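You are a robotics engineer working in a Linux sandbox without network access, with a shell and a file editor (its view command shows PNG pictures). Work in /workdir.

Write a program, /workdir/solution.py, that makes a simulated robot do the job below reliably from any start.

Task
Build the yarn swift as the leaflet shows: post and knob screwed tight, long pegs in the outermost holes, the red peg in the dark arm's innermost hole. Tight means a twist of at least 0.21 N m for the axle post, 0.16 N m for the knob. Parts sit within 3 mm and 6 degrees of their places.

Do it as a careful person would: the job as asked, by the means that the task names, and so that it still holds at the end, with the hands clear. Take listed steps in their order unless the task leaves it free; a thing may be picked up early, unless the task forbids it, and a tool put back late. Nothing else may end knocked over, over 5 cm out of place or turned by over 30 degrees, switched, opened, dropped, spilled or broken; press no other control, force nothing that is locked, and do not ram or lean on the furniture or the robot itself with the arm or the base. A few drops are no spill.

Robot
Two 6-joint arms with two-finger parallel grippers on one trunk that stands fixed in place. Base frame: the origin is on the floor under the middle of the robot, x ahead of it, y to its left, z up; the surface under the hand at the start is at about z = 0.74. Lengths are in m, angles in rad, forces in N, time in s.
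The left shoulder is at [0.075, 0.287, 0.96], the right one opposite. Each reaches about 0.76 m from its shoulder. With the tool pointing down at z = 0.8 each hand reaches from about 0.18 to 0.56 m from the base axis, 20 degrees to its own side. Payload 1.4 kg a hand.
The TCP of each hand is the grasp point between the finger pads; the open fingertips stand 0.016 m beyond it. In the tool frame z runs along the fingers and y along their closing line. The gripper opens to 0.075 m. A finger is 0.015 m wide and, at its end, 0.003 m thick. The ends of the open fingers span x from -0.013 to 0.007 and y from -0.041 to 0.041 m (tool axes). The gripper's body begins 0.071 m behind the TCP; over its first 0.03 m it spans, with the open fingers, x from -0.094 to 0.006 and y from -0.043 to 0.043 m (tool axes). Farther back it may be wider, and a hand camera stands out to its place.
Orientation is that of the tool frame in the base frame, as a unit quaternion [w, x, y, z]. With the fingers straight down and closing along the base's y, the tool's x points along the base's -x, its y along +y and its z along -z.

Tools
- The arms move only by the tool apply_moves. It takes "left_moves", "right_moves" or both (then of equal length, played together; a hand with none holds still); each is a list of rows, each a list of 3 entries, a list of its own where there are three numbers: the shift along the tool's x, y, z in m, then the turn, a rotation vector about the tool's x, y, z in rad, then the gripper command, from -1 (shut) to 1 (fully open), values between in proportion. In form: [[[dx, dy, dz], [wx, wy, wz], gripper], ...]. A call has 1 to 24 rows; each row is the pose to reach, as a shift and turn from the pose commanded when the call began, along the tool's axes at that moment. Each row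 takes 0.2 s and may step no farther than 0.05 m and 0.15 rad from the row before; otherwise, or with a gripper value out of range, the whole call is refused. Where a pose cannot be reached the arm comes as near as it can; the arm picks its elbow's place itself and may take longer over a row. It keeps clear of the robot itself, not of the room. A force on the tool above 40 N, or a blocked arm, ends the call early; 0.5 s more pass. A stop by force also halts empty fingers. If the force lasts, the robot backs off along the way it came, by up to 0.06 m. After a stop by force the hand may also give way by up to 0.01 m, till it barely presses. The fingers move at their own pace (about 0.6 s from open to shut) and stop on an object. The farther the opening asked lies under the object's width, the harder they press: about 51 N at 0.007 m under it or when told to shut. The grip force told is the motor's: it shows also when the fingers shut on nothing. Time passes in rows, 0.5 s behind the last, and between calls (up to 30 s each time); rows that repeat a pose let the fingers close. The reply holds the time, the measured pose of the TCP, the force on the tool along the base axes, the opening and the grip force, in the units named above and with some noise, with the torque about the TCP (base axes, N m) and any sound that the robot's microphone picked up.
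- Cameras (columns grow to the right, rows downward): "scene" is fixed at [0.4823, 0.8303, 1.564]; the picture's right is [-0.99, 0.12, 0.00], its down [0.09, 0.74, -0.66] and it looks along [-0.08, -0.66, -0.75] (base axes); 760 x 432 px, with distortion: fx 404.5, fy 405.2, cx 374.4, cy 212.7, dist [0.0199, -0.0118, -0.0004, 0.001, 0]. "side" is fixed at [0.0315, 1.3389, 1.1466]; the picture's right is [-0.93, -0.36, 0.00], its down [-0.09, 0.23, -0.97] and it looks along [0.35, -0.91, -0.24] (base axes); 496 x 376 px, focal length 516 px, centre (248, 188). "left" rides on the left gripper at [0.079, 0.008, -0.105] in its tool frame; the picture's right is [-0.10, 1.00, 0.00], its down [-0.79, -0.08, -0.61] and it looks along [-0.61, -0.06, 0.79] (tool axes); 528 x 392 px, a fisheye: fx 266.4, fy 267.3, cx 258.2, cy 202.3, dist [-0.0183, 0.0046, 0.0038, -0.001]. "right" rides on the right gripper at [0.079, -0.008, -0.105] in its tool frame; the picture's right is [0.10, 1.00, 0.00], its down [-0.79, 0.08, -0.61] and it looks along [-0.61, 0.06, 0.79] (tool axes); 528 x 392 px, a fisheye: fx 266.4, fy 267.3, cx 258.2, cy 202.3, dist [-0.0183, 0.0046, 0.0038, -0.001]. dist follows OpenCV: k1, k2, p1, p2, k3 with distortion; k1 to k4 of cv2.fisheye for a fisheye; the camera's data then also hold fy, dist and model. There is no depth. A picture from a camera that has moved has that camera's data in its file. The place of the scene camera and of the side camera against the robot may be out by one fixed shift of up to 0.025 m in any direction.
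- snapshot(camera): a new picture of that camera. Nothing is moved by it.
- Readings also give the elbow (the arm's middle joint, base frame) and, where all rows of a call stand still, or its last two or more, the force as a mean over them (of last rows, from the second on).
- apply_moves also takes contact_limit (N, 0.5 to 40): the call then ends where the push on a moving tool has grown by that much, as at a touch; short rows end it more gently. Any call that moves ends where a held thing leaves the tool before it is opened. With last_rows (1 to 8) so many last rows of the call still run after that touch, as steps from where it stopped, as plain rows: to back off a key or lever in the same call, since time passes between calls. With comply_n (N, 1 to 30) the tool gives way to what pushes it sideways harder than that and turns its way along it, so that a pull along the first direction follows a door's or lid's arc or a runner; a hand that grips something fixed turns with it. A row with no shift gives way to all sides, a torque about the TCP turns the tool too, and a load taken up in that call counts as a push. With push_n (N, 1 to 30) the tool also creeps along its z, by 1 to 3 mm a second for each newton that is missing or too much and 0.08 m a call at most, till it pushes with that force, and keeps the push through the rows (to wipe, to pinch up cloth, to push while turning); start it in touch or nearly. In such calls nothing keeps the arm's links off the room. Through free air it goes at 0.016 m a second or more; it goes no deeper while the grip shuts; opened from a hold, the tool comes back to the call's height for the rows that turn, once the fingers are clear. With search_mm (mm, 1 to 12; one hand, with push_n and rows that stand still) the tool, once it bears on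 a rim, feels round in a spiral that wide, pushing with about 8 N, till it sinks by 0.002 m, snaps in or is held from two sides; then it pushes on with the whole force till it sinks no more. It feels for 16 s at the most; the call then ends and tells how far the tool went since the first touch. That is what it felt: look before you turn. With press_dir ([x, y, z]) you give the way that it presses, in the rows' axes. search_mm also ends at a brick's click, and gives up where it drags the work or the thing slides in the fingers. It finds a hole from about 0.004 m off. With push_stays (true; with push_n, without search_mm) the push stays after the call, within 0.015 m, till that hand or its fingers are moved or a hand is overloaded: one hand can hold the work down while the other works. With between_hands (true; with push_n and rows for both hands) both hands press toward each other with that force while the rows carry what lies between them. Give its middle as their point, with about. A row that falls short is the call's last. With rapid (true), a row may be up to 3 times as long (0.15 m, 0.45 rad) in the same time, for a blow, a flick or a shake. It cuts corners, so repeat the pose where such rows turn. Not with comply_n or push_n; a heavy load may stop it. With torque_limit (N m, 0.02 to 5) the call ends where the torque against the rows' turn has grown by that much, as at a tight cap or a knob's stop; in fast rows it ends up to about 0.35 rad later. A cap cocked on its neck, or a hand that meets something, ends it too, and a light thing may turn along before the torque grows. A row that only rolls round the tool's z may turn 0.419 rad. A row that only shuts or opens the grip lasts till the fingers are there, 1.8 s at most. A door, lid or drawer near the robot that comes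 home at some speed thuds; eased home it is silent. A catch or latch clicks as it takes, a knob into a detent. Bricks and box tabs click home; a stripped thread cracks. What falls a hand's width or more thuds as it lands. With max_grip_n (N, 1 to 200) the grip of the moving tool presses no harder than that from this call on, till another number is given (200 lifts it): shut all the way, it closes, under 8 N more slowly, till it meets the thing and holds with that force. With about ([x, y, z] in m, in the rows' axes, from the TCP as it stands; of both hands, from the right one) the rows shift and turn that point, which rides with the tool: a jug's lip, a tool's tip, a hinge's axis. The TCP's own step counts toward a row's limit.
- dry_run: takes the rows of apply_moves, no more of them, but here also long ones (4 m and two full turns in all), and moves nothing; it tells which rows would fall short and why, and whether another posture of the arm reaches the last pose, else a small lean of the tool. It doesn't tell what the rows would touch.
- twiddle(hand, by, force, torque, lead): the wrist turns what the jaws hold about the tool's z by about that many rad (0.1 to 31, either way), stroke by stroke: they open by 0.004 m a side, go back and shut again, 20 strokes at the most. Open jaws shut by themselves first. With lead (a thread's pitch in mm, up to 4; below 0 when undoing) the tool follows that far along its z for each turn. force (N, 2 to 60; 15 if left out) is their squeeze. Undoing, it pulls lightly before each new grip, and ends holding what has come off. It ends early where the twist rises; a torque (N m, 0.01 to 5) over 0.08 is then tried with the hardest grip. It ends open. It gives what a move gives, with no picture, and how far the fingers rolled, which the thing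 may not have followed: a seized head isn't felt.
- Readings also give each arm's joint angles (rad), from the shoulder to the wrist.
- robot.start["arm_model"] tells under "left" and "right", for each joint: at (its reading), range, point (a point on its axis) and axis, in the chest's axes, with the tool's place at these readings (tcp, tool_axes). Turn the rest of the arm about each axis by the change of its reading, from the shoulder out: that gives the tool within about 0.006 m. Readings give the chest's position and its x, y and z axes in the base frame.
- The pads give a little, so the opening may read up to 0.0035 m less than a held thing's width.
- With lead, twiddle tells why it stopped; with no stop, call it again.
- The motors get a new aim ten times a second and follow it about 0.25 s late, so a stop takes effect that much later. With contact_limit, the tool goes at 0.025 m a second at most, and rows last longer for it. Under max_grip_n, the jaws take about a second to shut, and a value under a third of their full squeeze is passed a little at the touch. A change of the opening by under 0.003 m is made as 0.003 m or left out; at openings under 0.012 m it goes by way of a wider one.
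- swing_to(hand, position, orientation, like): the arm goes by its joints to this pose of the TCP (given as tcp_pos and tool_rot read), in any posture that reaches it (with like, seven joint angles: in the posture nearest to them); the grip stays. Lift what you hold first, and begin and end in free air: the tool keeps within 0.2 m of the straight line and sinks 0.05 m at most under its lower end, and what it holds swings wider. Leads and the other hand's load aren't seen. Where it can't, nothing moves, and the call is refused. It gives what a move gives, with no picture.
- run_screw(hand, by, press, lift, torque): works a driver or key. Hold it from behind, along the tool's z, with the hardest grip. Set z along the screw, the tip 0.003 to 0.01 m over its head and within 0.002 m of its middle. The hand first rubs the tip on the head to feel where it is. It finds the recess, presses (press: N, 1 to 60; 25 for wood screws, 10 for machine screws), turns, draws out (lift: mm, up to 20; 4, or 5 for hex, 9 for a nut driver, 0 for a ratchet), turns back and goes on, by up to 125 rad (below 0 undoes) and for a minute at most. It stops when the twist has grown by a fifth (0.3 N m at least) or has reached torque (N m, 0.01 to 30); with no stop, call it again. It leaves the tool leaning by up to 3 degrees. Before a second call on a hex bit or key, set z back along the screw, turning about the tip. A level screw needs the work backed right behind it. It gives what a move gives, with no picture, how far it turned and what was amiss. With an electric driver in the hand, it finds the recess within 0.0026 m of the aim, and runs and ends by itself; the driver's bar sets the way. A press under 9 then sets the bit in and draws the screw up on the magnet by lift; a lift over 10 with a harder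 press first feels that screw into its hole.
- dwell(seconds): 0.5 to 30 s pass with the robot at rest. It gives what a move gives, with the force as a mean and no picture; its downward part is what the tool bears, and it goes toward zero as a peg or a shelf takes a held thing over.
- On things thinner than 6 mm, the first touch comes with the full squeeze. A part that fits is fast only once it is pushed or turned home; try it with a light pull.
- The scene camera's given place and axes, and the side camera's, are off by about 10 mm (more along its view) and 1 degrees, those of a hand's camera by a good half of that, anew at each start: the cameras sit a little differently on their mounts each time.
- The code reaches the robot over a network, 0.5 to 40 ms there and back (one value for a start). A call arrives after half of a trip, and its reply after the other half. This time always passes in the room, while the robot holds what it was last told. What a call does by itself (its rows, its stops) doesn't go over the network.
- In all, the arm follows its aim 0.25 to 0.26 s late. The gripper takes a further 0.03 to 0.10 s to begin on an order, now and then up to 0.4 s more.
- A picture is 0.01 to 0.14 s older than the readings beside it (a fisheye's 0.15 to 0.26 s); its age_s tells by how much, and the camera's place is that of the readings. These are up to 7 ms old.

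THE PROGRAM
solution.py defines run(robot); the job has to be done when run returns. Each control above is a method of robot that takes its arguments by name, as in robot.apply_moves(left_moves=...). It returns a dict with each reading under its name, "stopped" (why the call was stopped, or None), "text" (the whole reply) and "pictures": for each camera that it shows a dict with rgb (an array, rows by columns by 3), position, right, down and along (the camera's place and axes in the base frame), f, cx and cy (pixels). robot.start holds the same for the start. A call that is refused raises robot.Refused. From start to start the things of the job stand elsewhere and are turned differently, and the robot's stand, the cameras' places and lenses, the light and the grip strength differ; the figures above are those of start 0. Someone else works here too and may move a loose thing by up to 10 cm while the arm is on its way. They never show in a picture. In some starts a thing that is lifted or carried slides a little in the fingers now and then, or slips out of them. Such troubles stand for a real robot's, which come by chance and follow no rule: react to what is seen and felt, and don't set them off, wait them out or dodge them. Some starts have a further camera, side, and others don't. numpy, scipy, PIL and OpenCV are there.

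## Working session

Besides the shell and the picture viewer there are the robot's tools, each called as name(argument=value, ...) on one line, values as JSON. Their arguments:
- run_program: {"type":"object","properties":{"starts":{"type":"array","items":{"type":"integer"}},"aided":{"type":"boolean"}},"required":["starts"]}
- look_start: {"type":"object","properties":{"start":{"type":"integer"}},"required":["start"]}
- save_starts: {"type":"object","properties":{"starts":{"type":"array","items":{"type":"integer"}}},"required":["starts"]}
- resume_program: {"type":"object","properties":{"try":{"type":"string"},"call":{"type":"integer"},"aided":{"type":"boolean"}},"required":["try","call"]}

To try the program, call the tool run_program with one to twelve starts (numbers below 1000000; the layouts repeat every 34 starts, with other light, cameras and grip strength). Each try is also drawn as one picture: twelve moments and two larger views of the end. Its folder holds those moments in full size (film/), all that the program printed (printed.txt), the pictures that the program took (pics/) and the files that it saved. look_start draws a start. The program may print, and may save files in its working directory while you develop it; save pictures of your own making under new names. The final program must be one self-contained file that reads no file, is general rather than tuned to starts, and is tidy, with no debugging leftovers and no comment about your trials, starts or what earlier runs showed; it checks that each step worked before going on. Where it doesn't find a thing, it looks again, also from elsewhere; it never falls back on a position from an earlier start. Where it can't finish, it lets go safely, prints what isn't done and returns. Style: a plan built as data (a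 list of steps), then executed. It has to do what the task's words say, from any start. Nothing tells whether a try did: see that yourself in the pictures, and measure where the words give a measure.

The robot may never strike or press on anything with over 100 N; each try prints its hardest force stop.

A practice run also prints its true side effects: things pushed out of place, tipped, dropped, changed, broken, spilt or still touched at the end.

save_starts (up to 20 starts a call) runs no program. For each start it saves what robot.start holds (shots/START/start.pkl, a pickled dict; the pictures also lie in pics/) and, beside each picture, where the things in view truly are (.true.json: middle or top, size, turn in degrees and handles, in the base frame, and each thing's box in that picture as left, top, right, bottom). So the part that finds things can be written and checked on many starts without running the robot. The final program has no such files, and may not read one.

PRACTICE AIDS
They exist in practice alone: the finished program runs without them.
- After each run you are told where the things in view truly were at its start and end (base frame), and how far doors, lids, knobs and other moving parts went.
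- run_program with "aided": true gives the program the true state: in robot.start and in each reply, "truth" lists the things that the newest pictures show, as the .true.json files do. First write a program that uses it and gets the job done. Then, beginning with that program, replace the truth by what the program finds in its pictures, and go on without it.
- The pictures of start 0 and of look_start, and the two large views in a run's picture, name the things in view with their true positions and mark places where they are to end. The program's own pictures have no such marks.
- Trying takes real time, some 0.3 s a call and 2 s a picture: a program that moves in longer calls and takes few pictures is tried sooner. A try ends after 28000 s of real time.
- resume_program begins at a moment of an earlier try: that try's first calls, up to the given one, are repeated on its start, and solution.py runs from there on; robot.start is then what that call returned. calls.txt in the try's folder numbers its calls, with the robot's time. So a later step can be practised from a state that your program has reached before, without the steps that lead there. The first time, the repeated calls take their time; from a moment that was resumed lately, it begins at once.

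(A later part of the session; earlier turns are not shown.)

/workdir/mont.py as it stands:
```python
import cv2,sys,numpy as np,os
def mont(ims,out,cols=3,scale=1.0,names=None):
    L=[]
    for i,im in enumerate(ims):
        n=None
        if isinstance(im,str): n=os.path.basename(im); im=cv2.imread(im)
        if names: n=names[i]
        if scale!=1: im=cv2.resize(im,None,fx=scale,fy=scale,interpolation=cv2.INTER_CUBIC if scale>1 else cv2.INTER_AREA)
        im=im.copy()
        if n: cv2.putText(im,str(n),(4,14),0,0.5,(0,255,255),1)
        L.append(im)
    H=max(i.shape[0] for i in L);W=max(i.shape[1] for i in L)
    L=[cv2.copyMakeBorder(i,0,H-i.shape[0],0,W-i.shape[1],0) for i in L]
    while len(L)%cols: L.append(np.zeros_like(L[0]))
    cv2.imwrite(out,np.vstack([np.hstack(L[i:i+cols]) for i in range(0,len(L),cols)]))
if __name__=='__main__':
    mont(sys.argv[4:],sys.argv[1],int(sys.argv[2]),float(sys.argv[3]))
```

```bash
cd /workdir; cat src/m_fitting.py
```

```text
# ---------------------------------------------------------------- fitting parts into their seats

SEARCH = [np.zeros(3)] + [radius * MM * spins(2, 2.4 * k)[:, 0]
                          for k, radius in enumerate(np.linspace(0.6, 2.0, 10))]
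# Height of the TCP over a screw's seat while it is turned.
SCREW_GRIP = {POST: 0.036, KNOB: 0.027}
# How far above its seat a screw stands before it is turned.
THREAD_LENGTH = 0.007
# The angle by which the rotor tips between its washers when one arm is pressed down.
ROTOR_PLAY = 3.3 * DEG
# How far the fingers may lean while they bring a part into its seat.
STEEPEST = {POST: 10 * DEG, KNOB: 10 * DEG, WASHER: 22 * DEG, DARK_ARM: 36 * DEG, LIGHT_ARM: 36 * DEG}


def place_at(parts, part, seat):
    pose = parts[seat.parent].pose @ seat.local
    return Place(equivalents(part.shape, pose), seat.depth + 0.02, STEEPEST.get(part.shape, PI))


def seated(part, seat):
    """The pose in its seat that is nearest to a part's own."""
    turn = heading(inv(seat.local) @ part.local)
    turns_freely = part.shape.round or part.shape is DARK_ARM
    return seat.local @ frame(axes=spins(2, turn if turns_freely else turn - wrap(turn, PI)))


def sits(part, seat):
    if part.parent is None or part.parent.name != seat.parent:
        return False
    miss = offset(seated(part, seat), part.local)
    return norm(miss[:2]) < 3 * MM and miss[2] < 3 * MM and norm(miss[3:]) < 5 * DEG


class Fitting(Descent):
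    """Brings a held part down into a seat; where it catches, it is lifted and tried a little aside."""

    def __init__(self, rig, arm, part, seat, pose):
        super().__init__(rig, arm)
        self.part, self.seat, self.parent = part, seat, rig.parts[seat.parent]
        self.local, self.tipped = inv(self.parent.pose) @ pose, frame()
        self.aside, self.tries = np.zeros(3), iter(SEARCH)

    def home(self):
        if self.parent.root.state is None:
            raise Trouble(f"the {self.parent.name} has moved")
        return self.parent.pose @ self.tipped @ self.local

    def tool(self, height):
        return shifted(self.home(), self.aside + height * Z) @ inv(self.part.local)

    def height(self):
        return (self.part.pose - self.home())[2, 3]

    def bearing(self):
        return self.rig.reading(self.arm, "contact_force")[2]

    def height_under_load(self):
        return self.height() + self.arm.give_under(self.rig.reading(self.arm, "contact_force"))[2]

    def look(self):
        self.rig.look(self.arm)
        if not firmly_held(self.part):
            raise Trouble(f"the {self.part.name} has shifted in the fingers")

    def approach(self):
        self.rig.rest(self.rig.world.other(self.arm))
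        self.rig.go(self.arm, self.tool(self.seat.depth + 0.025))
        self.look()
        self.through_air(self.tool(self.seat.depth + 0.014))
        self.through_air(self.tool(self.seat.depth + 0.009))
        self.look()
        self.through_air(self.tool(self.seat.depth + 0.003))

    def jostle(self, share):
        """Allows for what the touch may have done to the swift."""
        self.rig.world.loosen(self.parent.root, share * JOSTLED)
        if self.parent.mover is not self.parent.root:
            self.rig.world.loosen(self.parent.mover, share * ROTOR_BUMPED)

    def try_aside(self, height):
        """Looks again, and comes down to just over a catch at the next place to be tried."""
        self.look()
        self.aside = next(self.tries, None)
        if self.aside is None or height > self.seat.depth + 0.009:
            self.rig.world.loosen(self.part, SLIP / 3)
            raise Misfit(f"the {self.part.name} doesn't go in")
        self.through_air(self.tool(height + 0.003))

    def lower(self, rest=0.0):
        """For a loose fit, in which the part comes to rest at some height."""
        self.approach()
        target, enough = np.inf, rest + min(0.004, 0.37 * (self.seat.depth - rest))
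        while target > rest - 0.002 or self.height() > enough:
            target = max(self.height() - 0.011, rest - 0.005)
            self.to(self.tool(target), pace=0.0015)
            self.rig.note("lower", offset(self.home(), self.part.pose), self.aside)
            if (height := self.height()) > max(enough, target + 0.004):
                self.to(self.tool(height + 0.009), pace=0.004)
                self.jostle(0.35)
                self.try_aside(height)
        self.jostle(0.7)

    def press(self, force):
        """Presses a peg for as long as it sinks. The rotor first tips as far as it can."""
        self.tipped = frame(axes=rot(ROTOR_PLAY * np.cross(Z, unit(self.local[:3, 3] * [1, 1, 0]))))
        before = np.inf
        while self.height() < before - 0.8 * MM and self.height_under_load() > -0.006:
            before = self.height()
            self.rig.slide(self.arm, self.arm.bearing_down(self.tool(before), force), pace=0.003)
            self.rig.note("press", force, offset(self.home(), self.part.pose), self.rig.reading(self.arm, "contact_force"), 1000 * self.height_under_load())

    def enter(self):
        """For a peg's tight fit: it is in when it bears low down, or when the rotor hangs on it."""
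        self.approach()
        depth = self.seat.depth
        while True:
            self.to(self.tool(depth - 0.006), pace=0.0015)
            self.press(11)
            if self.height_under_load() > 0.008:
                self.press(17)
            if self.height_under_load() < 0.008 and self.bearing() > 5:
                return
            self.tipped = frame()
            self.to(self.tool(depth + 0.009), pace=0.004)
            self.rig.note("up", self.bearing(), self.height())
            if self.bearing() < -2.5 and self.height() < depth + 0.004:
                return
            self.jostle(0.7)
            self.try_aside(depth)

    def press_home(self, force):
        """Presses a peg that stands in its hole, and lets the rotor come level again."""
        self.press(force)
        if self.height_under_load() > 0.0055:
            self.press(23)
        self.tipped, self.aside = frame(), np.zeros(3)
        self.rig.slide(self.arm, self.tool(0.002), pace=0.003)
        self.jostle(1)


class Fitter(Hands):
    """Screws, turns the rotor and checks seats."""

    def confirm(self, part, seat):
        """Checks by pictures that a part which was let go sits in its seat."""
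        world, believed = self.world, self.world.remember()
        arm = min(self.arms, key=lambda arm: norm((arm.pose - part.pose)[:3, 3]))
        world.put(part, part.parent, seated(part, seat), spread(0.3, 0.7))
        view = self.look(arm)
        self.note("seat", part.name, offset(seated(part, seat), part.local), self.verdict(view, part), np.round(world.support(view, [part]).get(part, (0, 0)), 2))
        if not (sits(part, seat) and self.verdict(view, part)):
            world.recall(believed)
            world.loosen(part, spread(2, 2))
            self.lift(arm, 0.015)
            view = self.look(arm)
            self.note("seat2", part.name, offset(seated(part, seat), part.local), self.verdict(view, part))
            if part.state is None or not sits(part, seat) or self.verdict(view, part) is False:
                raise Trouble(f"the {part.name} isn't in its seat")
        world.pin(part, seated(part, seat), spread(0.2, 0.2))
        if part.shape.round:
            part.state = seat.local

    def turning_range(self, arm, part, seat, grasp):
        """The pose from which a screw can be turned farthest clockwise, and that angle."""
        place = place_at(self.parts, part, seat)
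        scores = rate(self.space(part), arm, part.shape, place, grasp[None])[:, 0]
        good = scores > scores.max() - 0.6
        runs = [np.argmin(np.r_[good[start::-1], good[:start:-1]]) for start in range(len(good))]
        if max(runs) < 4:
            raise Trouble("there is no room to turn the hand")
        return place.poses[np.argmax(runs)], (max(runs) - 1) * 2 * PI / len(good)

    def stroke(self, arm, part, seat, span, wanted):
        """Turns a gripped screw clockwise by span, bearing down on it. Tells whether it got tight."""
        axis = apply(self.parts[seat.parent].pose, seat.local[:3, 3])
        yaw, height = heading(arm.pose), arm.pose[2, 3] - axis[2]

        def tool(angle, force):
            return arm.bearing_down(frame(axis + height * Z, tool_axes(yaw + PI - angle)), force)

        self.slide(arm, tool(0, 12), pace=0.004)
        free = self.trace(arm, tool(np.r_[np.arange(0.1, span, 0.1), span], 12), torque_limit=0.12)
        angle, twists = span / 2 + wrap(yaw - heading(arm.pose) - span / 2), [0, 0]
        self.note("stroke", angle, self.reading(arm, "moment"), self.reading(arm, "contact_force"), offset(tool(angle, 0), arm.pose), height)
        while not free and angle < span and len(twists) < 26 and np.mean(twists[-2:]) < wanted:
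            angle += 0.03
            self.slide(arm, tool(angle, 24), pace=0.005)
            twists.append(self.reading(arm, "moment")[2])
        self.note("twists", np.round(twists, 2).tolist(), self.reading(arm, "contact_force"), offset(tool(angle, 0), arm.pose))
        self.slide(arm, frame(axis + (height + 0.002) * Z, tool_axes(heading(arm.pose) + PI)), pace=0.005)
        return np.mean(twists[-2:]) >= wanted

    def screw_down(self, arm, part, seat, wanted):
        """Turns a screw that stands on its thread until it takes the twist wanted."""
        world, grasp = self.world, frame(SCREW_GRIP[part.shape] * Z, DOWN)
        start, span = self.turning_range(arm, part, seat, grasp)
        yaw = heading(start)

        def tool(angle):
            return frame(apply(part.parent.pose, seat.local[:3, 3]), spins(2, yaw - angle)) @ grasp

        def turned_by():
            return span / 2 + wrap(yaw - PI - heading(arm.pose) - span / 2)

        if arm not in self.shut:
            self.reach_for(arm, part, inv(part.pose) @ tool(0), HOVER)
            self.close_on(arm, part)
        for _ in range(25):
            tight = self.stroke(arm, part, seat, span - turned_by(), wanted)
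            self.open_hand(arm)
            world.loosen(part.root, JOSTLED)
            world.loosen(part, spread((0, 0, 1), 0))
            if part.shape is KNOB:
                world.loosen(self.parts["dark arm"], ROTOR_BUMPED / 2)
            if tight:
                return
            self.trace(arm, tool(np.r_[np.arange(turned_by(), 0, -0.12), 0, 0]))
            self.look(arm)
            if part.root.state is None:
                raise Trouble("the base has moved")
            self.slide(arm, tool(0))
            self.close_on(arm, part)
        raise Trouble(f"the {part.name} doesn't get tight")

    def rotor_angle(self):
        return heading(inv(self.parts["base"].pose) @ self.parts["dark arm"].pose)

    def rotor_turned(self, angle):
        """The dark arm's pose on the post if the rotor is turned on by an angle."""
        return frame(axes=spins(2, angle)) @ self.parts["dark arm"].local

    def supposing_turn(self, angle):
        return self.world.supposing(self.parts["dark arm"], self.rotor_turned(angle))

    def plan_sweep(self, angle):
        """The best hand, bar and grasp with which to lead the rotor through an angle."""
        options = []
        for bar in (self.parts["dark arm"], self.parts["light arm"]):
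            grasps, merits = GRASPS[bar.shape]
            radii = np.abs(grasps[:, 0, 3])
            grasps, merits = grasps[radii > 0.05], (merits + 25 * radii)[radii > 0.05]
            for arm in self.arms:
                scores = 0
                for share in np.linspace(0, 1, 6):
                    with self.supposing_turn(share * angle):
                        place = as_it_lies(bar.shape, bar.pose)
                        scores = np.minimum(scores, rate(self.space(), arm, bar.shape, place, grasps))
                way, index = np.unravel_index((scores + merits).argmax(), scores.shape)
                grasp = (frame(), HALF_TURN)[way] @ grasps[index]
                options.append((scores[way, index] + merits[index], arm, bar, grasp))
        return max(options, key=by_score)

    def sweep(self, angle):
        """Leads the rotor round with the fingers astride one of its arms."""
        for angle in (angle, angle / 2):
            score, arm, bar, grasp = self.plan_sweep(angle)
            if np.isfinite(score):
                break
        else:
            raise Trouble("no hand can turn the rotor")
        self.note("sweep", angle / DEG, arm.name, bar.name, grasp[:3, 3], score)
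        self.reach_for(arm, bar, grasp, HOVER)
        self.open_hand(arm, bar.shape.width + 0.004)
        hub, start = bar.pose[:3, 3], arm.pose
        aim, end = self.aimed(arm), angle + math.copysign(0.04, angle)
        self.trace(arm, [turned(aim, hub, step * Z) for step in np.r_[strung([0], [end], 0.05)[1:, 0], end]])
        bar.mover.state = self.rotor_turned(heading(arm.pose @ inv(start)))
        self.open_hand(arm, opening_for(bar.shape))
        self.lift(arm, HOVER)
        self.world.loosen(self.parts["dark arm"], ROTOR_BUMPED)
        self.world.loosen(bar.root, JOSTLED)
        self.look(arm)

    def turn_rotor(self, target, tolerance):
        """Turns the rotor until the dark arm stands at an angle to the base."""
        for _ in range(7):
            angle = wrap(target - self.rotor_angle())
            self.note("rotor", angle / DEG)
            if abs(angle) < tolerance:
                return
            self.sweep(angle / math.ceil(abs(angle) / (0.6 * PI)))
        raise Trouble("the rotor doesn't stay where it is turned")

    def note(self, *what):
        pass
```

```bash
cd /workdir; ls runs/039_start126 | head -50; cat runs/039_start126/printed.txt | head -60; cat tr.py; cat km.py; cat t26.py
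```

```text
calls.txt
film.png
k0032.jpg
k0039.jpg
k0041.jpg
k0048.jpg
k0050.jpg
k0052.jpg
k0057.jpg
k0060.jpg
k0065.jpg
k0067.jpg
k0069.jpg
k0074.jpg
k0079.jpg
k0084.jpg
k0087.jpg
k0089.jpg
k0094.jpg
k0096.jpg
k0101.jpg
k0103.jpg
k0105.jpg
k0110.jpg
k0114.jpg
k0118.jpg
k0121.jpg
k0123.jpg
k0125.jpg
k0127.jpg
k0132.jpg
k0134.jpg
k0137.jpg
k0142.jpg
k0146.jpg
k0150.jpg
k0154.jpg
k0158.jpg
k0162.jpg
k0166.jpg
k0170.jpg
k0174.jpg
k0178.jpg
k0182.jpg
k0186.jpg
k0188.jpg
k0192.jpg
k0197.jpg
k0199.jpg
k0202.jpg
END calls 395 real 1249s cpu 297s ['111 the left arm was stopped on its way', "186 the foot doesn't go in", "227 the foot isn't to be seen", "260 the foot isn't to be seen", "293 the foot isn't to be seen"] 9 True
import sys,pickle,numpy as np
run,name=sys.argv[1:3]; L=pickle.load(open(f'/workdir/runs/{run}/log.pkl','rb')); last={}
for i,(n,k,e) in enumerate(L):
    for t in e.get('truth') or []:
        if t['name']==name:
            c=np.array(t['centre']); 
            if not last or np.linalg.norm(c-last['c'])>float(sys.argv[3] if len(sys.argv)>3 else .004): print(i,n,c,t['yaw'],t.get('tilt')); last['c']=c
import cv2,sys,glob,os
from mont import mont
ims=[]
if os.path.exists('/workdir/v/a.png'): os.remove('/workdir/v/a.png')
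for k in sys.argv[1:]:
    if '_' in k: run=k; have=[int(f[-8:-4]) for f in glob.glob(f'/workdir/runs/{run}/k0*.jpg')+glob.glob(f'/workdir/runs/{run}/k1*.jpg')]; continue
    k=min(have,key=lambda h:abs(h-int(k)))
    im=cv2.imread(f'/workdir/runs/{run}/k{k:04d}.jpg'); cv2.putText(im,f'{run[9:]}:{k}',(10,40),0,1.2,(0,255,255),2); ims.append(im[:660])
n=len(ims); mont(ims,'/workdir/v/a.png',min(n,2 if n<5 else 3),.9 if n<5 else .6)
from dev import *
run,pk,name,a,b=sys.argv[1:6]; a=int(a); b=int(b)
class J(Builder):
    def note(s,*w): print(*w)
    def picture(s,arm): return View(s.pic,arm,s.world.other(arm))
oj=S.judge
def judge(world,views,part):
    r=oj(world,views,part); sh=[]
    for v in views: world.revisit(v); sh+=[np.round(x,2).tolist() for x in world.support(v,[part]).values()]
    print('   judge',part.name,part.pose[:3,3],round(heading(part.pose)/DEG),round(lean(part.pose)/DEG),r[0],round(r[1]),sh); return r
S.judge=judge
R=Replay('runs/'+run); j=load(J,f'runs/{run}/{pk}.pkl',R); w=j.world; p=j.parts[name]
e=R.log[a][2]; j.take(e); w.forget(p); p.last_seen=shifted(p.last_seen,.1*Z)
views=[]
for n,k,e in R.log[a+1:b]:
    e=unpack(e)
    if n!='snapshot': j.take(e); continue
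    j.pic=e['pictures'][k['camera']]; views.append(j.look(w.arms[k['camera']])); t=time.time()
    j.find_missing(views)
    print(len(views),f'{time.time()-t:.1f}s',[q.name for q in j.missing()],[(t['centre'],t['yaw'],t['tilt']) for t in e.get('truth',[]) if NAMES.get(t['name'])==name])
    if p.state is not None: print('   ',apply(p.pose,(0,0,p.shape.height/2)),heading(p.pose)/DEG,lean(p.pose)/DEG); break
```

```bash
cd /workdir; cat src/n_builder.py src/z_plan.py
```

```text
# ---------------------------------------------------------------- the steps

class Builder(Fitter):
    """The kinds of step. Each goes on from whatever state the belief tells and checks its result."""

    def __init__(self, robot):
        super().__init__(robot)
        self.site, self.hub, self.holder_home, self.holes = None, None, None, {}
        self.seats, self.setbacks = {"outermost": OUTER_SEATS}, 0

    def spots(self, space, part, clear_of=None):
        """Places on the table where a part is in nobody's way."""
        poses = free_poses(space, part.shape)
        poses = poses[hinders(part.name, poses, self.site) > 0.025]
        if part.name in IN_HOLDER:
            poses = poses[norm(balls_at(part.shape, poses)[..., :2] - self.site[:2, 3]).min(1) > ROTOR_RADIUS]
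        if clear_of:
            poses = poses[gap_between(poses, part.shape, clear_of) > 0.1]
        return [as_it_lies(part.shape, pose) for pose in poses]

    def later_space(self, part):
        """What is in the way now, and the bars that are still to go in before a part."""
        space = self.space(part)
        space.things += [(SHAPES[name], self.site @ in_swift(name))
                         for name in bars_before(part.name) if self.parts[name].parent is None]
        return space

    def plan(self, part, goal, direct=True, clear_of=None, leeway=0.0):
        space, source = self.space(part), as_it_lies(part.shape, part.pose, leeway)
        if part.name in SEATS and part.parent:
            source = source._replace(rise=SEATS[part.name].depth + 0.02)
        # After setbacks, other hands and grasps get their chance.
        random, size = self.world.random, 0.4 * max(0, self.setbacks - 1)
        whims = random.normal(0, size, (2, 1)) + random.normal(0, size, (2, len(GRASPS[part.shape][0])))
        return plan_hop(space, self.later_space(part), self.arms, part, source, goal,
                        lambda: self.spots(space, part, clear_of), direct, whims.ravel())

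    def set_aside(self, arm, part):
        """Puts a held part down at a free place near by."""
        space = self.space(part)
        places = self.spots(space, part)
        places.sort(key=lambda place: norm(place.poses[0, :3, 3] - part.pose[:3, 3]))
        leaning = (as_it_is_held(space, arm, part, place.poses[0, :2, 3]) for place in places)
        for least, choice in ((-1, places), (-np.inf, places), (-np.inf, filter(None, leaning))):
            for place in choice:
                if self.ratings(arm, part, place).max() > least:
                    return self.put_down(arm, part, place)
        raise Trouble(f"there is no place for the {part.name}")

    def empty_hands(self):
        for arm in self.arms:
            if part := self.world.held_by(arm):
                self.set_aside(arm, part)

    def reconsider(self):
        """Sets down what the hands hold and forgets it, so that it is looked for anew."""
        for part in filter(None, map(self.world.held_by, self.arms)):
            self.set_aside(part.parent, part)
            self.world.forget(part)

    def goal_for(self, part):
        if part.name == "base":
            return as_it_lies(BASE, self.site)
        return place_at(self.parts, part, SEATS[part.name])._replace(
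            poses=equivalents(part.shape, self.site @ in_swift(part.name)))

    def loose_parts(self):
        return [part for part in self.obstacles() if part.name in SEATS and part.parent is None]

    def uncover(self, part):
        """Turns the rotor off a part that has fallen beneath it. Tells whether that took a turn."""
        dark, light = self.parts["dark arm"], self.parts["light arm"]

        def worth(angle):
            with self.supposing_turn(angle):
                gap = min(gap_between(shifted(part.pose, 0.08 * Z), part.shape, bar) for bar in (dark, light))
                return max(self.access(part), -6) + 10 * min(gap, 0.12) - 0.1 * abs(angle)

        angle = max(outward(PI / 12, 11), key=worth) if light.parent is dark else 0
        if needed := abs(angle) > 0.3:
            self.turn_rotor(self.rotor_angle() + angle, 6 * DEG)
        return needed

    def free_up(self, part):
        """Drags a part that no hand can take up, or makes room beside it. Tells whether it could."""
        holder = self.parts["holder"]
        if part.name in SEATS and part.parent is None and self.uncover(part):
            return True
        if part.root is part and (pull := self.plan_pull(part, part, 0.09)):
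            self.drag(pull)
            return True
        gaps = {other: gap_between(other.pose, other.shape, part) for other in self.loose_parts() if other is not part}
        for other in sorted(gaps, key=gaps.get):
            if gaps[other] < 0.1 and (hop := self.plan(other, self.goal_for(other), False, part)):
                self.note("aside", other.name)
                self.pick(other, hop)
                self.put_down(hop.arm, other, hop.target)
                return True
        if norm(holder.pose[:3, 3] - self.holder_home) < 0.017 and (pull := self.plan_pull(holder, part, 0.026)):
            self.drag(pull)
            return True
        return False

    def take_up(self, part, goal, direct=True):
        """Picks a part up for the next hop toward its goal."""
        self.empty_hands()
        for _ in range(5):
            self.locate(part)
            if (hop := self.plan(part, goal, direct)) or not self.free_up(part):
                break
        hop = hop or self.plan(part, goal, direct, leeway=LEEWAY)
        if hop is None:
            if part.parent is None:
                self.world.forget(part)
            raise Trouble(f"no hand can take the {part.name} there")
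        self.note("hop", part.name, hop.arm.name, hop.grasp[:3, 3], lean(hop.grasp), hop.target.poses[0][:3, 3])
        self.pick(part, hop)
        return hop

    def lay_aside(self, part, goal):
        """Takes a part to a free place from which it can go on to its goal."""
        hop = self.take_up(part, goal, direct=False)
        self.put_down(hop.arm, part, hop.target)

    def bring(self, part, goal):
        """Gets a part into a hand that can take it to its goal, and tells which hand."""
        for _ in range(6):
            if part.parent in self.arms and firmly_held(part) and self.ratings(part.parent, part, goal).max() > -np.inf:
                return part.parent
            hop = self.take_up(part, goal)
            if hop.target is not goal:
                self.put_down(hop.arm, part, hop.target)
        raise Trouble(f"the {part.name} doesn't stay in the hand as needed")

    def keep_site(self):
        """Tows the swift back if it has got away from the place chosen for it."""
        base = self.parts["base"]
        shift = (self.hub - base.pose[:3, 3]) * [1, 1, 0]
        if norm(shift) > 0.03 and (pull := self.best_pull(base, None, shift)):
            self.empty_hands()
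            self.drag(pull)
        self.site = base.pose

    def badly_placed(self, part):
        """Whether a loose part lies on the site, or the swift would shut it in."""
        return (hinders(part.name, part.pose, self.site) < 0.012
                or self.access(part, self.later_space(part), -LEEWAY) == -np.inf < self.access(part))

    def prepare(self, part):
        """Finds what is missing and takes loose parts out of the way."""
        self.locate(part, self.parts["base"], self.parts["holder"])
        if part.name != "base":
            self.keep_site()
        for other in self.loose_parts():
            if other is not part and other.state is not None and self.badly_placed(other):
                self.lay_aside(other, self.goal_for(other))

    def lay_out(self):
        self.locate(self.parts["base"], self.parts["holder"])
        self.site = choose_site(self.world, self.room)
        self.hub = self.site[:3, 3]
        if self.holder_home is None:
            self.holder_home = self.parts["holder"].pose[:3, 3]

    def gather(self):
        """Drags in the parts that lie out of reach while the table is still open."""
        self.empty_hands()
        for part in self.loose_parts():
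            for _ in range(4):
                if part.state is None or np.isfinite(self.access(part)) or not self.free_up(part):
                    break
        self.lay_out()

    def set_out(self, name):
        base = self.parts[name]
        self.prepare(base)

        def off_site():
            shift, turn = offset(self.site, base.pose)[:2], wrap(heading(base.pose) - heading(self.site), PI)
            return base.parent or norm(shift) > 0.008 or abs(turn) > 5 * DEG

        if off_site():
            goal = self.goal_for(base)
            self.put_down(self.bring(base, goal), base, goal)
        if base.state is None or off_site():
            raise Trouble("the base isn't at its site")

    def fitting(self, part, seat):
        arm = self.bring(part, place_at(self.parts, part, seat))
        return Fitting(self, arm, part, seat, self.best_pose(arm, part, place_at(self.parts, part, seat)))

    def fit(self, name):
        part, seat = self.parts[name], SEATS[name]
        self.prepare(part)
        if not sits(part, seat):
            fitting = self.fitting(part, seat)
            fitting.lower()
            self.let_go(fitting.arm, part, fitting.parent, seat.depth + 0.02)
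        if name == "washer 2":
            self.world.loosen(self.parts["dark arm"], ROTOR_BUMPED / 3)
        self.confirm(part, seat)

    def stand_on_thread(self, part, seat):
        """Brings a screw down on its thread, and tells which hand holds it there."""
        arm = self.bring(part, place_at(self.parts, part, seat))
        start, _ = self.turning_range(arm, part, seat, inv(part.local))
        fitting = Fitting(self, arm, part, seat, start)
        fitting.lower(THREAD_LENGTH)
        self.world.attach(part, fitting.parent)
        return arm

    def screw(self, name, twist):
        part, seat = self.parts[name], SEATS[name]
        self.prepare(part)
        arm = self.world.arms["left"]
        try:
            if part.parent is not self.parts[seat.parent]:
                arm = self.stand_on_thread(part, seat)
        except Misfit:
            if part.shape is not KNOB or not part.has_fallen:
                raise
            # Which way up the knob has landed doesn't show, so it is turned over.
            part.state, part.grasp = part.state @ KNOB_OVERTURNED, KNOB_OVERTURNED @ part.grasp
            self.lift(part.parent, 0.03)
            arm = self.stand_on_thread(part, seat)
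        self.screw_down(arm, part, seat, twist)
        self.lift(arm, 0.05)
        self.confirm(part, seat)

    def choose_hole(self, part, seats):
        """A free hole and the rotor's best angle. The arms stand over the feet, or the push would tip the swift."""
        options = []
        for target in np.arange(4) * PI / 2:
            angle = wrap(target - self.rotor_angle())
            with self.supposing_turn(angle):
                space = self.space(part)
                source = rate_all(space, self.arms, part.shape, as_it_lies(part.shape, part.pose))
                for seat in seats:
                    if not any(seat is taken for taken in self.holes.values()):
                        goal = rate_all(space, self.arms, part.shape, place_at(self.parts, part, seat))
                        score = max((source + goal).max(), goal.max() - 3 * HOP_COST) - 0.15 * abs(angle)
                        score -= 30 * max(0, 0.26 - (self.parts[seat.parent].pose @ seat.local)[0, 3])
                        options.append((score, target, seat))
        self.note("holes", sorted(round(option[0], 1) for option in options)[-4:])
        return max(options, key=by_score)[1:]

    def find_inner_hole(self):
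        """Tells on which side of the post the dark arm has its extra hole."""
        self.locate(self.parts["base"])
        arm, views = self.parts["dark arm"], []
        for view in self.look_from_afar(arm.pose[:3, 3]):
            views.append(view)
            self.refit(views)
            contrasts = [hole_contrast(views, arm.pose @ seat.local) for seat in INNER_SEATS]
            self.note("inner", np.array(contrasts))
            if len(views) > 1 and max(contrasts) > 0.1 + 2 * min(contrasts):
                self.seats["innermost"] = [INNER_SEATS[np.argmax(contrasts)]]
                return
        raise Trouble("the innermost hole isn't to be seen")

    def plug(self, name, kind):
        part = self.parts[name]
        self.prepare(part)
        if part.root is self.parts["base"]:
            seat = self.holes[name]
            hop = self.plan(part, place_at(self.parts, part, seat))
            if hop is None:
                raise Trouble(f"no hand can press the {name} again")
            pose = part.parent.pose @ seated(part, seat)
            self.grip(part, hop)
            fitting = Fitting(self, hop.arm, part, seat, pose)
            fitting.press_home(21)
        else:
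            self.holes.pop(name, None)
            target, seat = self.choose_hole(part, self.seats[kind])
            with self.supposing_turn(wrap(target - self.rotor_angle())):
                goal, shut_in = place_at(self.parts, part, seat), part.parent is None and self.access(part) == -np.inf
            if shut_in:
                self.uncover(part)
                self.lay_aside(part, goal)
            if abs(wrap(target - self.rotor_angle())) > 7 * DEG:
                self.empty_hands()
                self.turn_rotor(target, 7 * DEG)
            self.holes[name] = seat
            fitting = self.fitting(part, seat)
            fitting.enter()
            fitting.press_home(17)
        self.let_go(fitting.arm, part, fitting.parent, 0.05)
        self.confirm(part, seat)

    def square_rotor(self):
        self.turn_rotor(self.rotor_angle() - wrap(self.rotor_angle(), PI), 3 * DEG)

    def withdraw(self):
        self.empty_hands()
        for arm in self.arms:
            self.rest(arm)


# ---------------------------------------------------------------- the job

Step = namedtuple("Step", "text action arguments")
# The twists lie well above those asked for, since the joints' friction is read with them.
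PLAN = [
    Step("look over the table", "survey", ()),
    Step("choose where to build", "lay_out", ()),
    Step("bring all parts within reach", "gather", ()),
    Step("set out the base", "set_out", ("base",)),
    Step("cross the foot over the base", "fit", ("foot",)),
    Step("screw the axle post tight", "screw", ("post", 0.36)),
    Step("put the first washer on", "fit", ("washer 1",)),
    Step("put the dark arm on", "fit", ("dark arm",)),
    Step("cross the light arm over it", "fit", ("light arm",)),
    Step("put the second washer on", "fit", ("washer 2",)),
    Step("screw the knob tight", "screw", ("knob", 0.31)),
    *[Step(f"press {name} into an outermost hole", "plug", (name, "outermost")) for name in LONG_PEGS],
    Step("find the dark arm's innermost hole", "find_inner_hole", ()),
    Step("press the red peg into it", "plug", ("red peg", "innermost")),
    Step("turn the arms in line with the base", "square_rotor", ()),
    Step("take the hands clear", "withdraw", ()),
]
ATTEMPTS = 8


def carry_out(builder, step):
    """Tries a step until it succeeds. Whatever goes wrong, the hands are first brought to safety."""
    for builder.setbacks in range(ATTEMPTS):
        try:
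            getattr(builder, step.action)(*step.arguments)
            return True
        except Exception as trouble:
            print(f"{step.text}: {trouble}")
        with suppress(Exception):
            builder.recover()
            if builder.setbacks % 3 == 1:
                builder.reconsider()
    return False


def run(robot):
    builder = Builder(robot)
    for number, step in enumerate(PLAN):
        if not carry_out(builder, step):
            carry_out(builder, PLAN[-1])
            print("Not done:", "; ".join(step.text for step in PLAN[number:-1]))
            return
    print("The swift is built.")
```

```bash
cd /workdir; export OMP_NUM_THREADS=1; python3 tr.py 039_start126 'cross foot' | head -40; python3 tr.py 039_start126 'base bar' | head; ls runs/039_start126 | grep -v '^k0' ; sed -n 1,80p runs/039_start126/notes.txt | cut -c1-200
```

```text
0 start [0.295 0.031 0.752] -1.0 0
45 apply_moves [0.378 0.031 0.752] -2.0 0
109 apply_moves [0.372 0.036 0.781] -2.0 1
111 apply_moves [0.374 0.018 0.752] -10.0 180
131 apply_moves [0.371 0.024 0.78 ] -10.0 179
133 apply_moves [0.394 0.241 0.801] -44.0 180
135 apply_moves [0.394 0.241 0.788] -44.0 180
138 apply_moves [0.398 0.241 0.781] -44.0 179
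139 apply_moves [0.396 0.241 0.771] -44.0 179
140 apply_moves [0.397 0.242 0.764] -44.0 179
141 apply_moves [0.396 0.242 0.768] -44.0 179
144 apply_moves [0.397 0.242 0.764] -44.0 179
149 apply_moves [0.396 0.242 0.768] -44.0 179
152 apply_moves [0.397 0.242 0.764] -44.0 179
153 apply_moves [0.395 0.242 0.768] -44.0 179
156 apply_moves [0.397 0.242 0.764] -44.0 179
161 apply_moves [0.395 0.242 0.768] -43.0 179
164 apply_moves [0.396 0.242 0.764] -43.0 179
173 apply_moves [0.395 0.242 0.769] -43.0 179
176 apply_moves [0.396 0.241 0.764] -43.0 179
177 apply_moves [0.395 0.242 0.769] -43.0 179
180 apply_moves [0.396 0.241 0.764] -43.0 179
181 apply_moves [0.397 0.242 0.768] -44.0 179
187 apply_moves [0.393 0.243 0.833] -43.0 179
190 apply_moves [0.372 0.272 0.839] 14.0 179
191 apply_moves [0.352 0.287 0.797] 46.0 179
193 apply_moves [0.353 0.287 0.769] 47.0 179
194 apply_moves [0.349 0.287 0.752] 47.0 180
calls.txt
film.png
log.pkl
notes.txt
printed.txt
s1.pkl
s2.pkl
s3.pkl
s4.pkl
solution.py
[30] agreement [np.float64(0.93), np.float64(0.87)] 0
MARK s1 call 30
MARK s2 call 30
[30] drag dark arm left [-0.003 -0.     0.019] 3.141 [0.045 0.    0.   ] True
[35] down [ 1.1  0.2  1.2  0.1 -0.1 -0.2] [-0.5 -0.5  2.4] 0.032
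[36] dragged [40.   0.7  0.6  0.3  1.2 -0.2] [-2.6 -1.1  0.1]
[39] ASTRAY dark arm [[  0.02 166.44]] [0.   0.71] [0.395 0.453 0.74 ]
[39]    -> [0.389 0.455 0.74 ]
[39] now [0.008 0.    0.   ]
[39] drag foot left [-0.04   0.     0.019] 2.879 [0.09 0.   0.  ] True
[44] down [-1.2  0.3 -1.1  0.2  0.2 -0. ] [ 1.5 -1.1  1. ] 0.04
[45] dragged [81.5 -0.  -2.   0.4  1.6 -0.3] [-2.3  1.3  0.3]
[48] now [ 0.083 -0.002  0.   ]
MARK s3 call 48
[48] hop washer 1 left [-0.    -0.     0.018] 3.142 [0.28 0.52 0.74]
[57] ASTRAY base [[  0.72 142.56]] [0.   0.67] [0.424 0.164 0.74 ]
[57]    -> [0.424 0.164 0.74 ]
[57]   held washer 1 [0. 0. 0. 0. 0. 0.] [ 1. 28.]
[60]   held washer 1 [ 0.1  0.  -0.1  0.1  0.1  0. ] [ 1. 28.]
[65] hop knob left [-0.004  0.     0.018] 2.88 [0.28 0.6  0.74]
[74]   held knob [0. 0. 0. 0. 0. 0.] [1. 9.]
[79]   held knob [0.  0.  0.2 0.  0.3 0. ] [1. 9.]
[84] hop base left [-0.004  0.     0.019] 3.142 [0.395 0.23  0.74 ]
[89] ASTRAY base [[  0.19 156.5 ]] [0.   0.87] [0.424 0.164 0.74 ]
[89]    -> [0.424 0.164 0.74 ]
[94]   held base [0. 0. 0. 0. 0. 0.] [ 1.   82.88]
[96]   held base [-0.1  0.1 -0.  -0.3  0.   0. ] [ 1.   82.84]
MARK s4 call 101
[101] hop foot left [-0.064  0.     0.019] 3.142 [0.395 0.231 0.74 ]
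[110]   held foot [0. 0. 0. 0. 0. 0.] [ 1.  84.5]
[111] STOP stopped in row 11 (left hand): the held thing left the tool; the commanded pose is now the measured one ["left joints allow a turn about the tool's z of: [2.269, -1.92]", 'stopped in row 11
[111] TROUBLE cross the foot over the base : the left arm was stopped on its way
[123] hop foot left [-0.064 -0.     0.019] 3.142 [0.395 0.233 0.74 ]
[132]   held foot [0. 0. 0. 0. 0. 0.] [ 0.8  86.47]
[134]   held foot [ 0.1 -0.1  0.2 -0.1  0.1  0. ] [ 0.78 86.42]
[137]   held foot [ 0.   0.   0.  -0.1  0.  -0. ] [ 0.78 86.41]
[139] lower [-0.8  0.5 17.8 -0.1 -0.   0. ] [0. 0. 0.]
[140] lower [ 0.   0.9 11.  -0.1 -0.1 -0. ] [0. 0. 0.]
[142]   held foot [-0.  -0.  -0.1 -0.2 -0.   0. ] [ 0.79 86.44]
[144] lower [-0.1  0.6 10.7 -0.  -0.1 -0.1] [0. 0. 0.]
[146]   held foot [ 0.  -0.   0.3  0.2  0.1 -0. ] [ 0.8 86.4]
[148] lower [ 0.2  0.3 10.2 -0.1  0.3 -0.1] [0.001 0.    0.   ]
[150]   held foot [ 0.  -0.1  0.2  0.1  0.   0. ] [ 0.82 86.99]
[152] lower [ 0.2  0.2  9.8 -0.2 -0.1 -0.2] [-0.001  0.001  0.   ]
[154]   held foot [-0.1  0.  -0.2 -0.1 -0.1 -0. ] [ 0.79 86.43]
[156] lower [ 0.2 -0.  10.3 -0.2 -0.2 -0.1] [ 0.    -0.001  0.   ]
[158]   held foot [ 0.1  0.   0.2  0.   0.1 -0. ] [ 0.81 86.97]
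[160] lower [ 0.1  0.4 10.1 -0.1  0.1  0.1] [0.001 0.001 0.   ]
[162]   held foot [ 0.1 -0.1  0.4  0.1  0.2  0. ] [ 0.8  95.61]
[164] lower [-0.1  0.1  9.6 -0.   0.  -0. ] [-0.001 -0.     0.   ]
[166]   held foot [ 0.  -0.1  0.2  0.2  0.   0. ] [ 0.82 96.14]
[168] lower [ 0.3 -0.2  9.4  0.1  0.3  0.1] [ 0.001 -0.001  0.   ]
[170]   held foot [-0.  -0.1 -0.   0.3 -0.  -0. ] [ 0.81 94.22]
[172] lower [-0.4  0.5 10.   0.   0.   0.2] [-0.     0.001  0.   ]
[174]   held foot [-0.  0.  0. -0. -0. -0.] [ 0.81 86.5 ]
[176] lower [-0.5 -1.1  9.9 -0.  -0.1  0.1] [-0.001 -0.001  0.   ]
[178]   held foot [-0.   0.  -0.1 -0.1 -0.   0. ] [ 0.81 86.51]
[180] lower [-0.2 -0.2  9.6  0.1  0.4 -0.1] [0.002 0.001 0.   ]
[182]   held foot [ 0.   0.  -0.1 -0.3 -0.   0. ] [ 0.82 85.96]
[184] lower [-0.4 -0.   9.4  0.1 -0.4 -0.1] [-0.002  0.001  0.   ]
[186]   held foot [-0.   0.   0.   0.1 -0.  -0. ] [ 0.82 86.61]
[186] TROUBLE cross the foot over the base : the foot doesn't go in
[188]   held foot [-0.1  0.2 -0.6 -0.1 -0.2 -0.1] [ 0.84 85.51]
[192]   held foot [-0.3 -0.1 -0.1  0.1 -0.   0.1] [ 0.79 85.42]
[227] TROUBLE cross the foot over the base : the foot isn't to be seen
[260] TROUBLE cross the foot over the base : the foot isn't to be seen
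[293] TROUBLE cross the foot over the base : the foot isn't to be seen
[326] TROUBLE cross the foot over the base : the foot isn't to be seen
[359] TROUBLE cross the foot over the base : the foot isn't to be seen
[392] TROUBLE cross the foot over the base : the foot isn't to be seen
GAVE UP cross the foot over the base
```

```bash
cd /workdir; python3 km.py 039_start126 110 114 121 127 142 186
```

```text
(no output)
```

```bash
cd /workdir; ls runs | wc -l; ls runs/*/log.pkl | wc -l; grep -l "held thing left" runs/*/notes.txt | wc -l; ls runs/*/notes.txt | wc -l; grep -h -A1 "held thing left" runs/*/notes.txt | grep TROUBLE | sed 's/^\[[0-9]*\] //' | sort | uniq -c | sort -rn; grep "GAVE UP" runs/*/notes.txt
```

```text
131
60
16
72
      4 TROUBLE set out the base : the left arm was stopped on its way
      4 TROUBLE cross the foot over the base : the left arm was stopped on its way
      3 TROUBLE screw the axle post tight : the left arm was stopped on its way
      2 TROUBLE screw the axle post tight : the right arm was stopped on its way
      1 TROUBLE put the first washer on : the left arm was stopped on its way
      1 TROUBLE put the dark arm on : the left arm was stopped on its way
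      1 TROUBLE press long peg 2 into an outermost hole : the right arm was stopped on its way
      1 TROUBLE press long peg 2 into an outermost hole : the left arm was stopped on its way
runs/027_start2/notes.txt:GAVE UP screw the axle post tight
runs/027_start5/notes.txt:GAVE UP screw the axle post tight
runs/032_start12/notes.txt:GAVE UP set out the base
runs/032_start13/notes.txt:GAVE UP screw the knob tight
runs/032_start20/notes.txt:GAVE UP press long peg 3 into an outermost hole
runs/032_start43/notes.txt:GAVE UP choose where to build
runs/032_start5/notes.txt:GAVE UP press the red peg into it
runs/033_start80/notes.txt:GAVE UP cross the foot over the base
runs/033_start81/notes.txt:GAVE UP screw the axle post tight
runs/034_start33/notes.txt:GAVE UP press long peg 2 into an outermost hole
runs/034_start35/notes.txt:GAVE UP screw the axle post tight
runs/034_start38/notes.txt:GAVE UP cross the light arm over it
runs/034_start41/notes.txt:GAVE UP press long peg 1 into an outermost hole
runs/034_start45/notes.txt:GAVE UP cross the foot over the base
runs/034_start51/notes.txt:GAVE UP screw the axle post tight
runs/035_start100/notes.txt:GAVE UP press the red peg into it
runs/035_start101/notes.txt:GAVE UP put the first washer on
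runs/035_start102/notes.txt:GAVE UP press long peg 4 into an outermost hole
runs/035_start103/notes.txt:GAVE UP screw the knob tight
runs/035_start105/notes.txt:GAVE UP press long peg 4 into an outermost hole
runs/035_start106/notes.txt:GAVE UP put the dark arm on
runs/035_start107/notes.txt:GAVE UP screw the knob tight
runs/036_start107/notes.txt:GAVE UP screw the knob tight
runs/039_start126/notes.txt:GAVE UP cross the foot over the base
```

```bash
cd /workdir; cat src/c_shapes.py
```

```text
# ---------------------------------------------------------------- the parts' shapes

EDGE_SPACING = 3 * MM
# Colours against the table's: log blue/red, log green/red and log brightness.
Colour = namedtuple("Colour", "mean spread")
WOOD = Colour((-1.03, -0.44, -0.02), (0.13, 0.08, 0.45))
WALNUT = Colour((-0.8, -0.44, -0.45), (0.13, 0.08, 0.3))
BEECH = Colour((-0.89, -0.38, 0.15), (0.12, 0.07, 0.4))
MAPLE = Colour((-0.69, -0.28, 0.42), (0.1, 0.06, 0.35))
WHITE = Colour((-0.42, -0.19, 0.55), (0.1, 0.07, 0.3))
BLACK = Colour((-0.3, -0.15, -0.9), (0.14, 0.1, 0.4))
RED = Colour((-1.55, -1.28, -0.65), (0.35, 0.3, 0.5))
BLUE = Colour((0, 0, -0.1), (0.12, 0.08, 0.5))
LYING = spins(1, PI / 2)
# A way to rest on the table: the pose over the middle of the footprint, the footprint's length
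# (0 for a round one) and width, and two heights between which the part fills it.
Stance = namedtuple("Stance", "pose length width heights")


class Shape:
    """Edges to look for and solids to avoid. The origin is the middle of the underside."""

    def __init__(self, colour):
        self.colour = colour
        self.edges, self.flanks, self.heads, self.solids, self.balls = [], [], [], [], []

    def line(self, start, end, face, other_face):
        count = max(2, int(norm(end - start) / EDGE_SPACING))
        for share in (np.arange(count) + 0.5) / count:
            self.edges.append([start + share * (end - start), unit(end - start), face, other_face])

    def ring(self, centre, radius, face, is_hole=False):
        count = max(10, int(2 * PI * radius / EDGE_SPACING))
        for turn in spins(2, np.arange(count) * 2 * PI / count):
            self.edges.append([centre + radius * turn[:, 0], turn[:, 1], face,
                               face if is_hole else turn[:, 0]])

    def finish(self):
        self.edges, self.solids, self.balls = map(np.array, (self.edges, self.solids, self.balls))
        top = (self.solids[:, 2] + self.solids[:, 5]).max()
        sides = (np.abs(self.solids[:, :2]) + self.solids[:, 3:5]).max(0)
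        self.bounds = np.r_[0, 0, top / 2, sides, top / 2, 0]

    def width_at(self, grasp):
        height = apply(grasp, 0.01 * Z)[2]
        return next((2 * radius for radius, low, high in self.flanks if low <= height <= high), self.width)

    def seen_from(self, eye):
        """Points on the edges that face the eye, their ways, outer sides and outline flags."""
        points, ways, face, other_face = self.edges.transpose(1, 0, 2)
        first, second = (((eye - points) * n).sum(1) > 0 for n in (face, other_face))
        kept = first | second
        found = [(points[kept], ways[kept], (face + other_face)[kept], (first ^ second)[kept])]
        for radius, low, high in self.flanks:
            if radius < norm(eye[:2]):
                heights = strung(low * Z, high * Z, EDGE_SPACING)[1:-1]
                for sign in (1, -1):
                    angle = math.atan2(eye[1], eye[0]) + sign * math.acos(radius / norm(eye[:2]))
                    out = spins(2, angle)[:, 0] + 0 * heights
                    found.append((heights + radius * out, Z + 0 * out, out,
                                  np.full(len(out), radius > 4 * MM)))
        for radius, height in self.heads:
            sight = unit(eye - height * Z)
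            across, angles = unit(np.cross(Z, sight)), np.linspace(0.2, PI - 0.2, 8)[:, None]
            out = np.cos(angles) * across + np.sin(angles) * np.cross(sight, across)
            found.append((height * Z + radius * out, np.cross(sight, out), out, np.ones(8, bool)))
        return [np.concatenate(column) for column in zip(*found)]


def hidden_by(solids, eye, points, slack=0.4 * MM):
    """Which lines of sight pass through one of the solids."""
    ray = points - eye
    ray = np.where(np.abs(ray) < 1e-9, 1e-9, ray)
    hidden = np.zeros(len(points), bool)
    for solid in solids:
        start = eye - solid[:3]
        a, b = (slack - solid[3:6] - start) / ray, (solid[3:6] - slack - start) / ray
        enter, leave = np.minimum(a, b).max(1), np.maximum(a, b).min(1)
        if solid[6]:
            square, cross = (ray[:, :2] ** 2).sum(1), ray[:, :2] @ start[:2]
            root = np.sqrt(np.maximum(
                0, cross ** 2 - square * (start[:2] @ start[:2] - (solid[6] - slack) ** 2)))
            enter = np.maximum(enter, (-cross - root) / square)
            leave = np.minimum(leave, (-cross + root) / square)
        hidden |= (enter < leave) & (enter < 1) & (leave > 0)
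    return hidden


class Bar(Shape):
    """A bar along x with a half-lap notch in its top (1), its underside (-1) or neither."""
    round = False

    def __init__(self, colour, length, width, height, notch=0, holes=(), stud=0.0):
        super().__init__(colour)
        self.length, self.width, self.height = length, width, height
        end, side, middle = length / 2, width / 2, height / 2
        cut = [(side, height), (side, middle), (-side, middle), (-side, height)] if notch else []
        profile = [(-end, 0), (end, 0), (end, height)] + cut + [(-end, height)]
        if notch < 0:
            profile = [(-x, height - z) for x, z in profile]
        corners = np.array([(x, 0, z) for x, z in profile])
        faces = unit(np.cross(Y, np.roll(corners, -1, 0) - corners))
        for i, corner in enumerate(corners):
            self.line(corner - side * Y, corner + side * Y, faces[i - 1], faces[i])
            for way in (Y, -Y):
                self.line(corners[i - 1] + side * way, corner + side * way, faces[i - 1], way)
        for x, radius in holes:
            self.ring(x * X + (middle if notch > 0 and x == 0 else height) * Z, radius, Z, True)
        self.solids = [(0, 0, middle, end, side, middle, 0)]
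        if notch:
            self.solids = [(sign * (end + side) / 2, 0, middle, (end - side) / 2, side, middle, 0)
                           for sign in (1, -1)]
            self.solids.append((0, 0, middle - notch * middle / 2, end, side, middle / 2, 0))
        if stud:
            self.solids.append((0, 0, stud / 2, 4 * MM, 4 * MM, stud / 2, 4 * MM))
        for y in (side - middle, middle - side):
            self.balls += [(x, y, middle, middle) for x in strung([middle - end], [end - middle], 0.02)[:, 0]]
        self.stances = self.steady = [Stance(frame(), length, width, (2 * MM, height - 2 * MM))]
        self.finish()


class Turned(Shape):
    """A part that is round about z: sections of radius, lower and upper end; a ball as head."""
    round = True

    def __init__(self, colour, sections, hole=0.0, head=0.0):
        super().__init__(colour)
        self.height = sections[-1][2] + 2 * head
        for radius, low, high in sections:
            self.flanks.append((radius, low, high))
            self.solids.append((0, 0, (low + high) / 2, radius, radius, (high - low) / 2, radius))
            if radius > 4 * MM and colour is not BLACK:
                self.ring(low * Z, radius, -Z)
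            if radius > 4 * MM and not head:
                self.ring(high * Z, radius, Z)
            size = min(radius, (high - low) / 2)
            rim = spins(2, np.arange(8 if size < radius else 1) * PI / 4)[..., 0] * (radius - size)
            for height in np.unique(strung([low + size], [high - size], 0.012)):
                self.balls += [(x, y, height, size) for x, y, _ in rim]
        if hole:
            self.ring(self.height * Z, hole, Z, True)
        if head:
            self.heads.append((head, self.height - head))
            self.balls.append((0, 0, self.height - head, head))
            self.solids.append((0, 0, self.height - head) + (0.75 * head,) * 4)
        radius, low, high = max(sections)
        self.width, self.body = 2 * radius, (low, high)
        self.stances = [Stance(frame(), 0, self.width, (low + MM, high - MM))]
        if self.height > self.width / 2:
            self.stances.append(Stance(frame((-(low + high) / 2, 0, radius), LYING), high - low,
                                       self.width, (0.6 * radius, 1.4 * radius)))
        self.steady = self.stances[1:] if low else self.stances
        self.finish()


OUTER_HOLE, INNER_HOLE = 0.19, 0.075
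ARM_HOLES = [(0, 4.5 * MM)] + [(sign * x, 5 * MM) for sign in (1, -1) for x in (OUTER_HOLE, 0.16, 0.13)]
BASE = Bar(WOOD, 0.3, 0.04, 0.024, 1, stud=0.036)
FOOT = Bar(WOOD, 0.3, 0.04, 0.024, -1, [(0, 4.5 * MM)])
DARK_ARM = Bar(WALNUT, 0.42, 0.032, 0.02, 1, ARM_HOLES)
LIGHT_ARM = Bar(MAPLE, 0.42, 0.032, 0.02, -1, ARM_HOLES)
HOLDER = Bar(BEECH, 0.27, 0.05, 0.022)
WASHER = Turned(WHITE, [(0.02, 0, 0.008)], 4.5 * MM)
KNOB = Turned(BLACK, [(0.0167, 0, 0.02)], 4 * MM)
KNOB_OVERTURNED = frame(KNOB.height * Z, spins(1, PI))
KNOB.steady = KNOB.stances + [KNOB.stances[0]._replace(pose=KNOB_OVERTURNED)]
POST = Turned(WOOD, [(0.015, 0, 0.045), (0.004, 0.045, 0.082), (0.003, 0.082, 0.0945)])
LONG_PEG = Turned(WOOD, [(0.0045, 0, 0.017), (0.008, 0.017, 0.102)], head=0.0075)
RED_PEG = Turned(RED, [(0.0045, 0, 0.017), (0.008, 0.017, 0.052)], head=0.0075)
```

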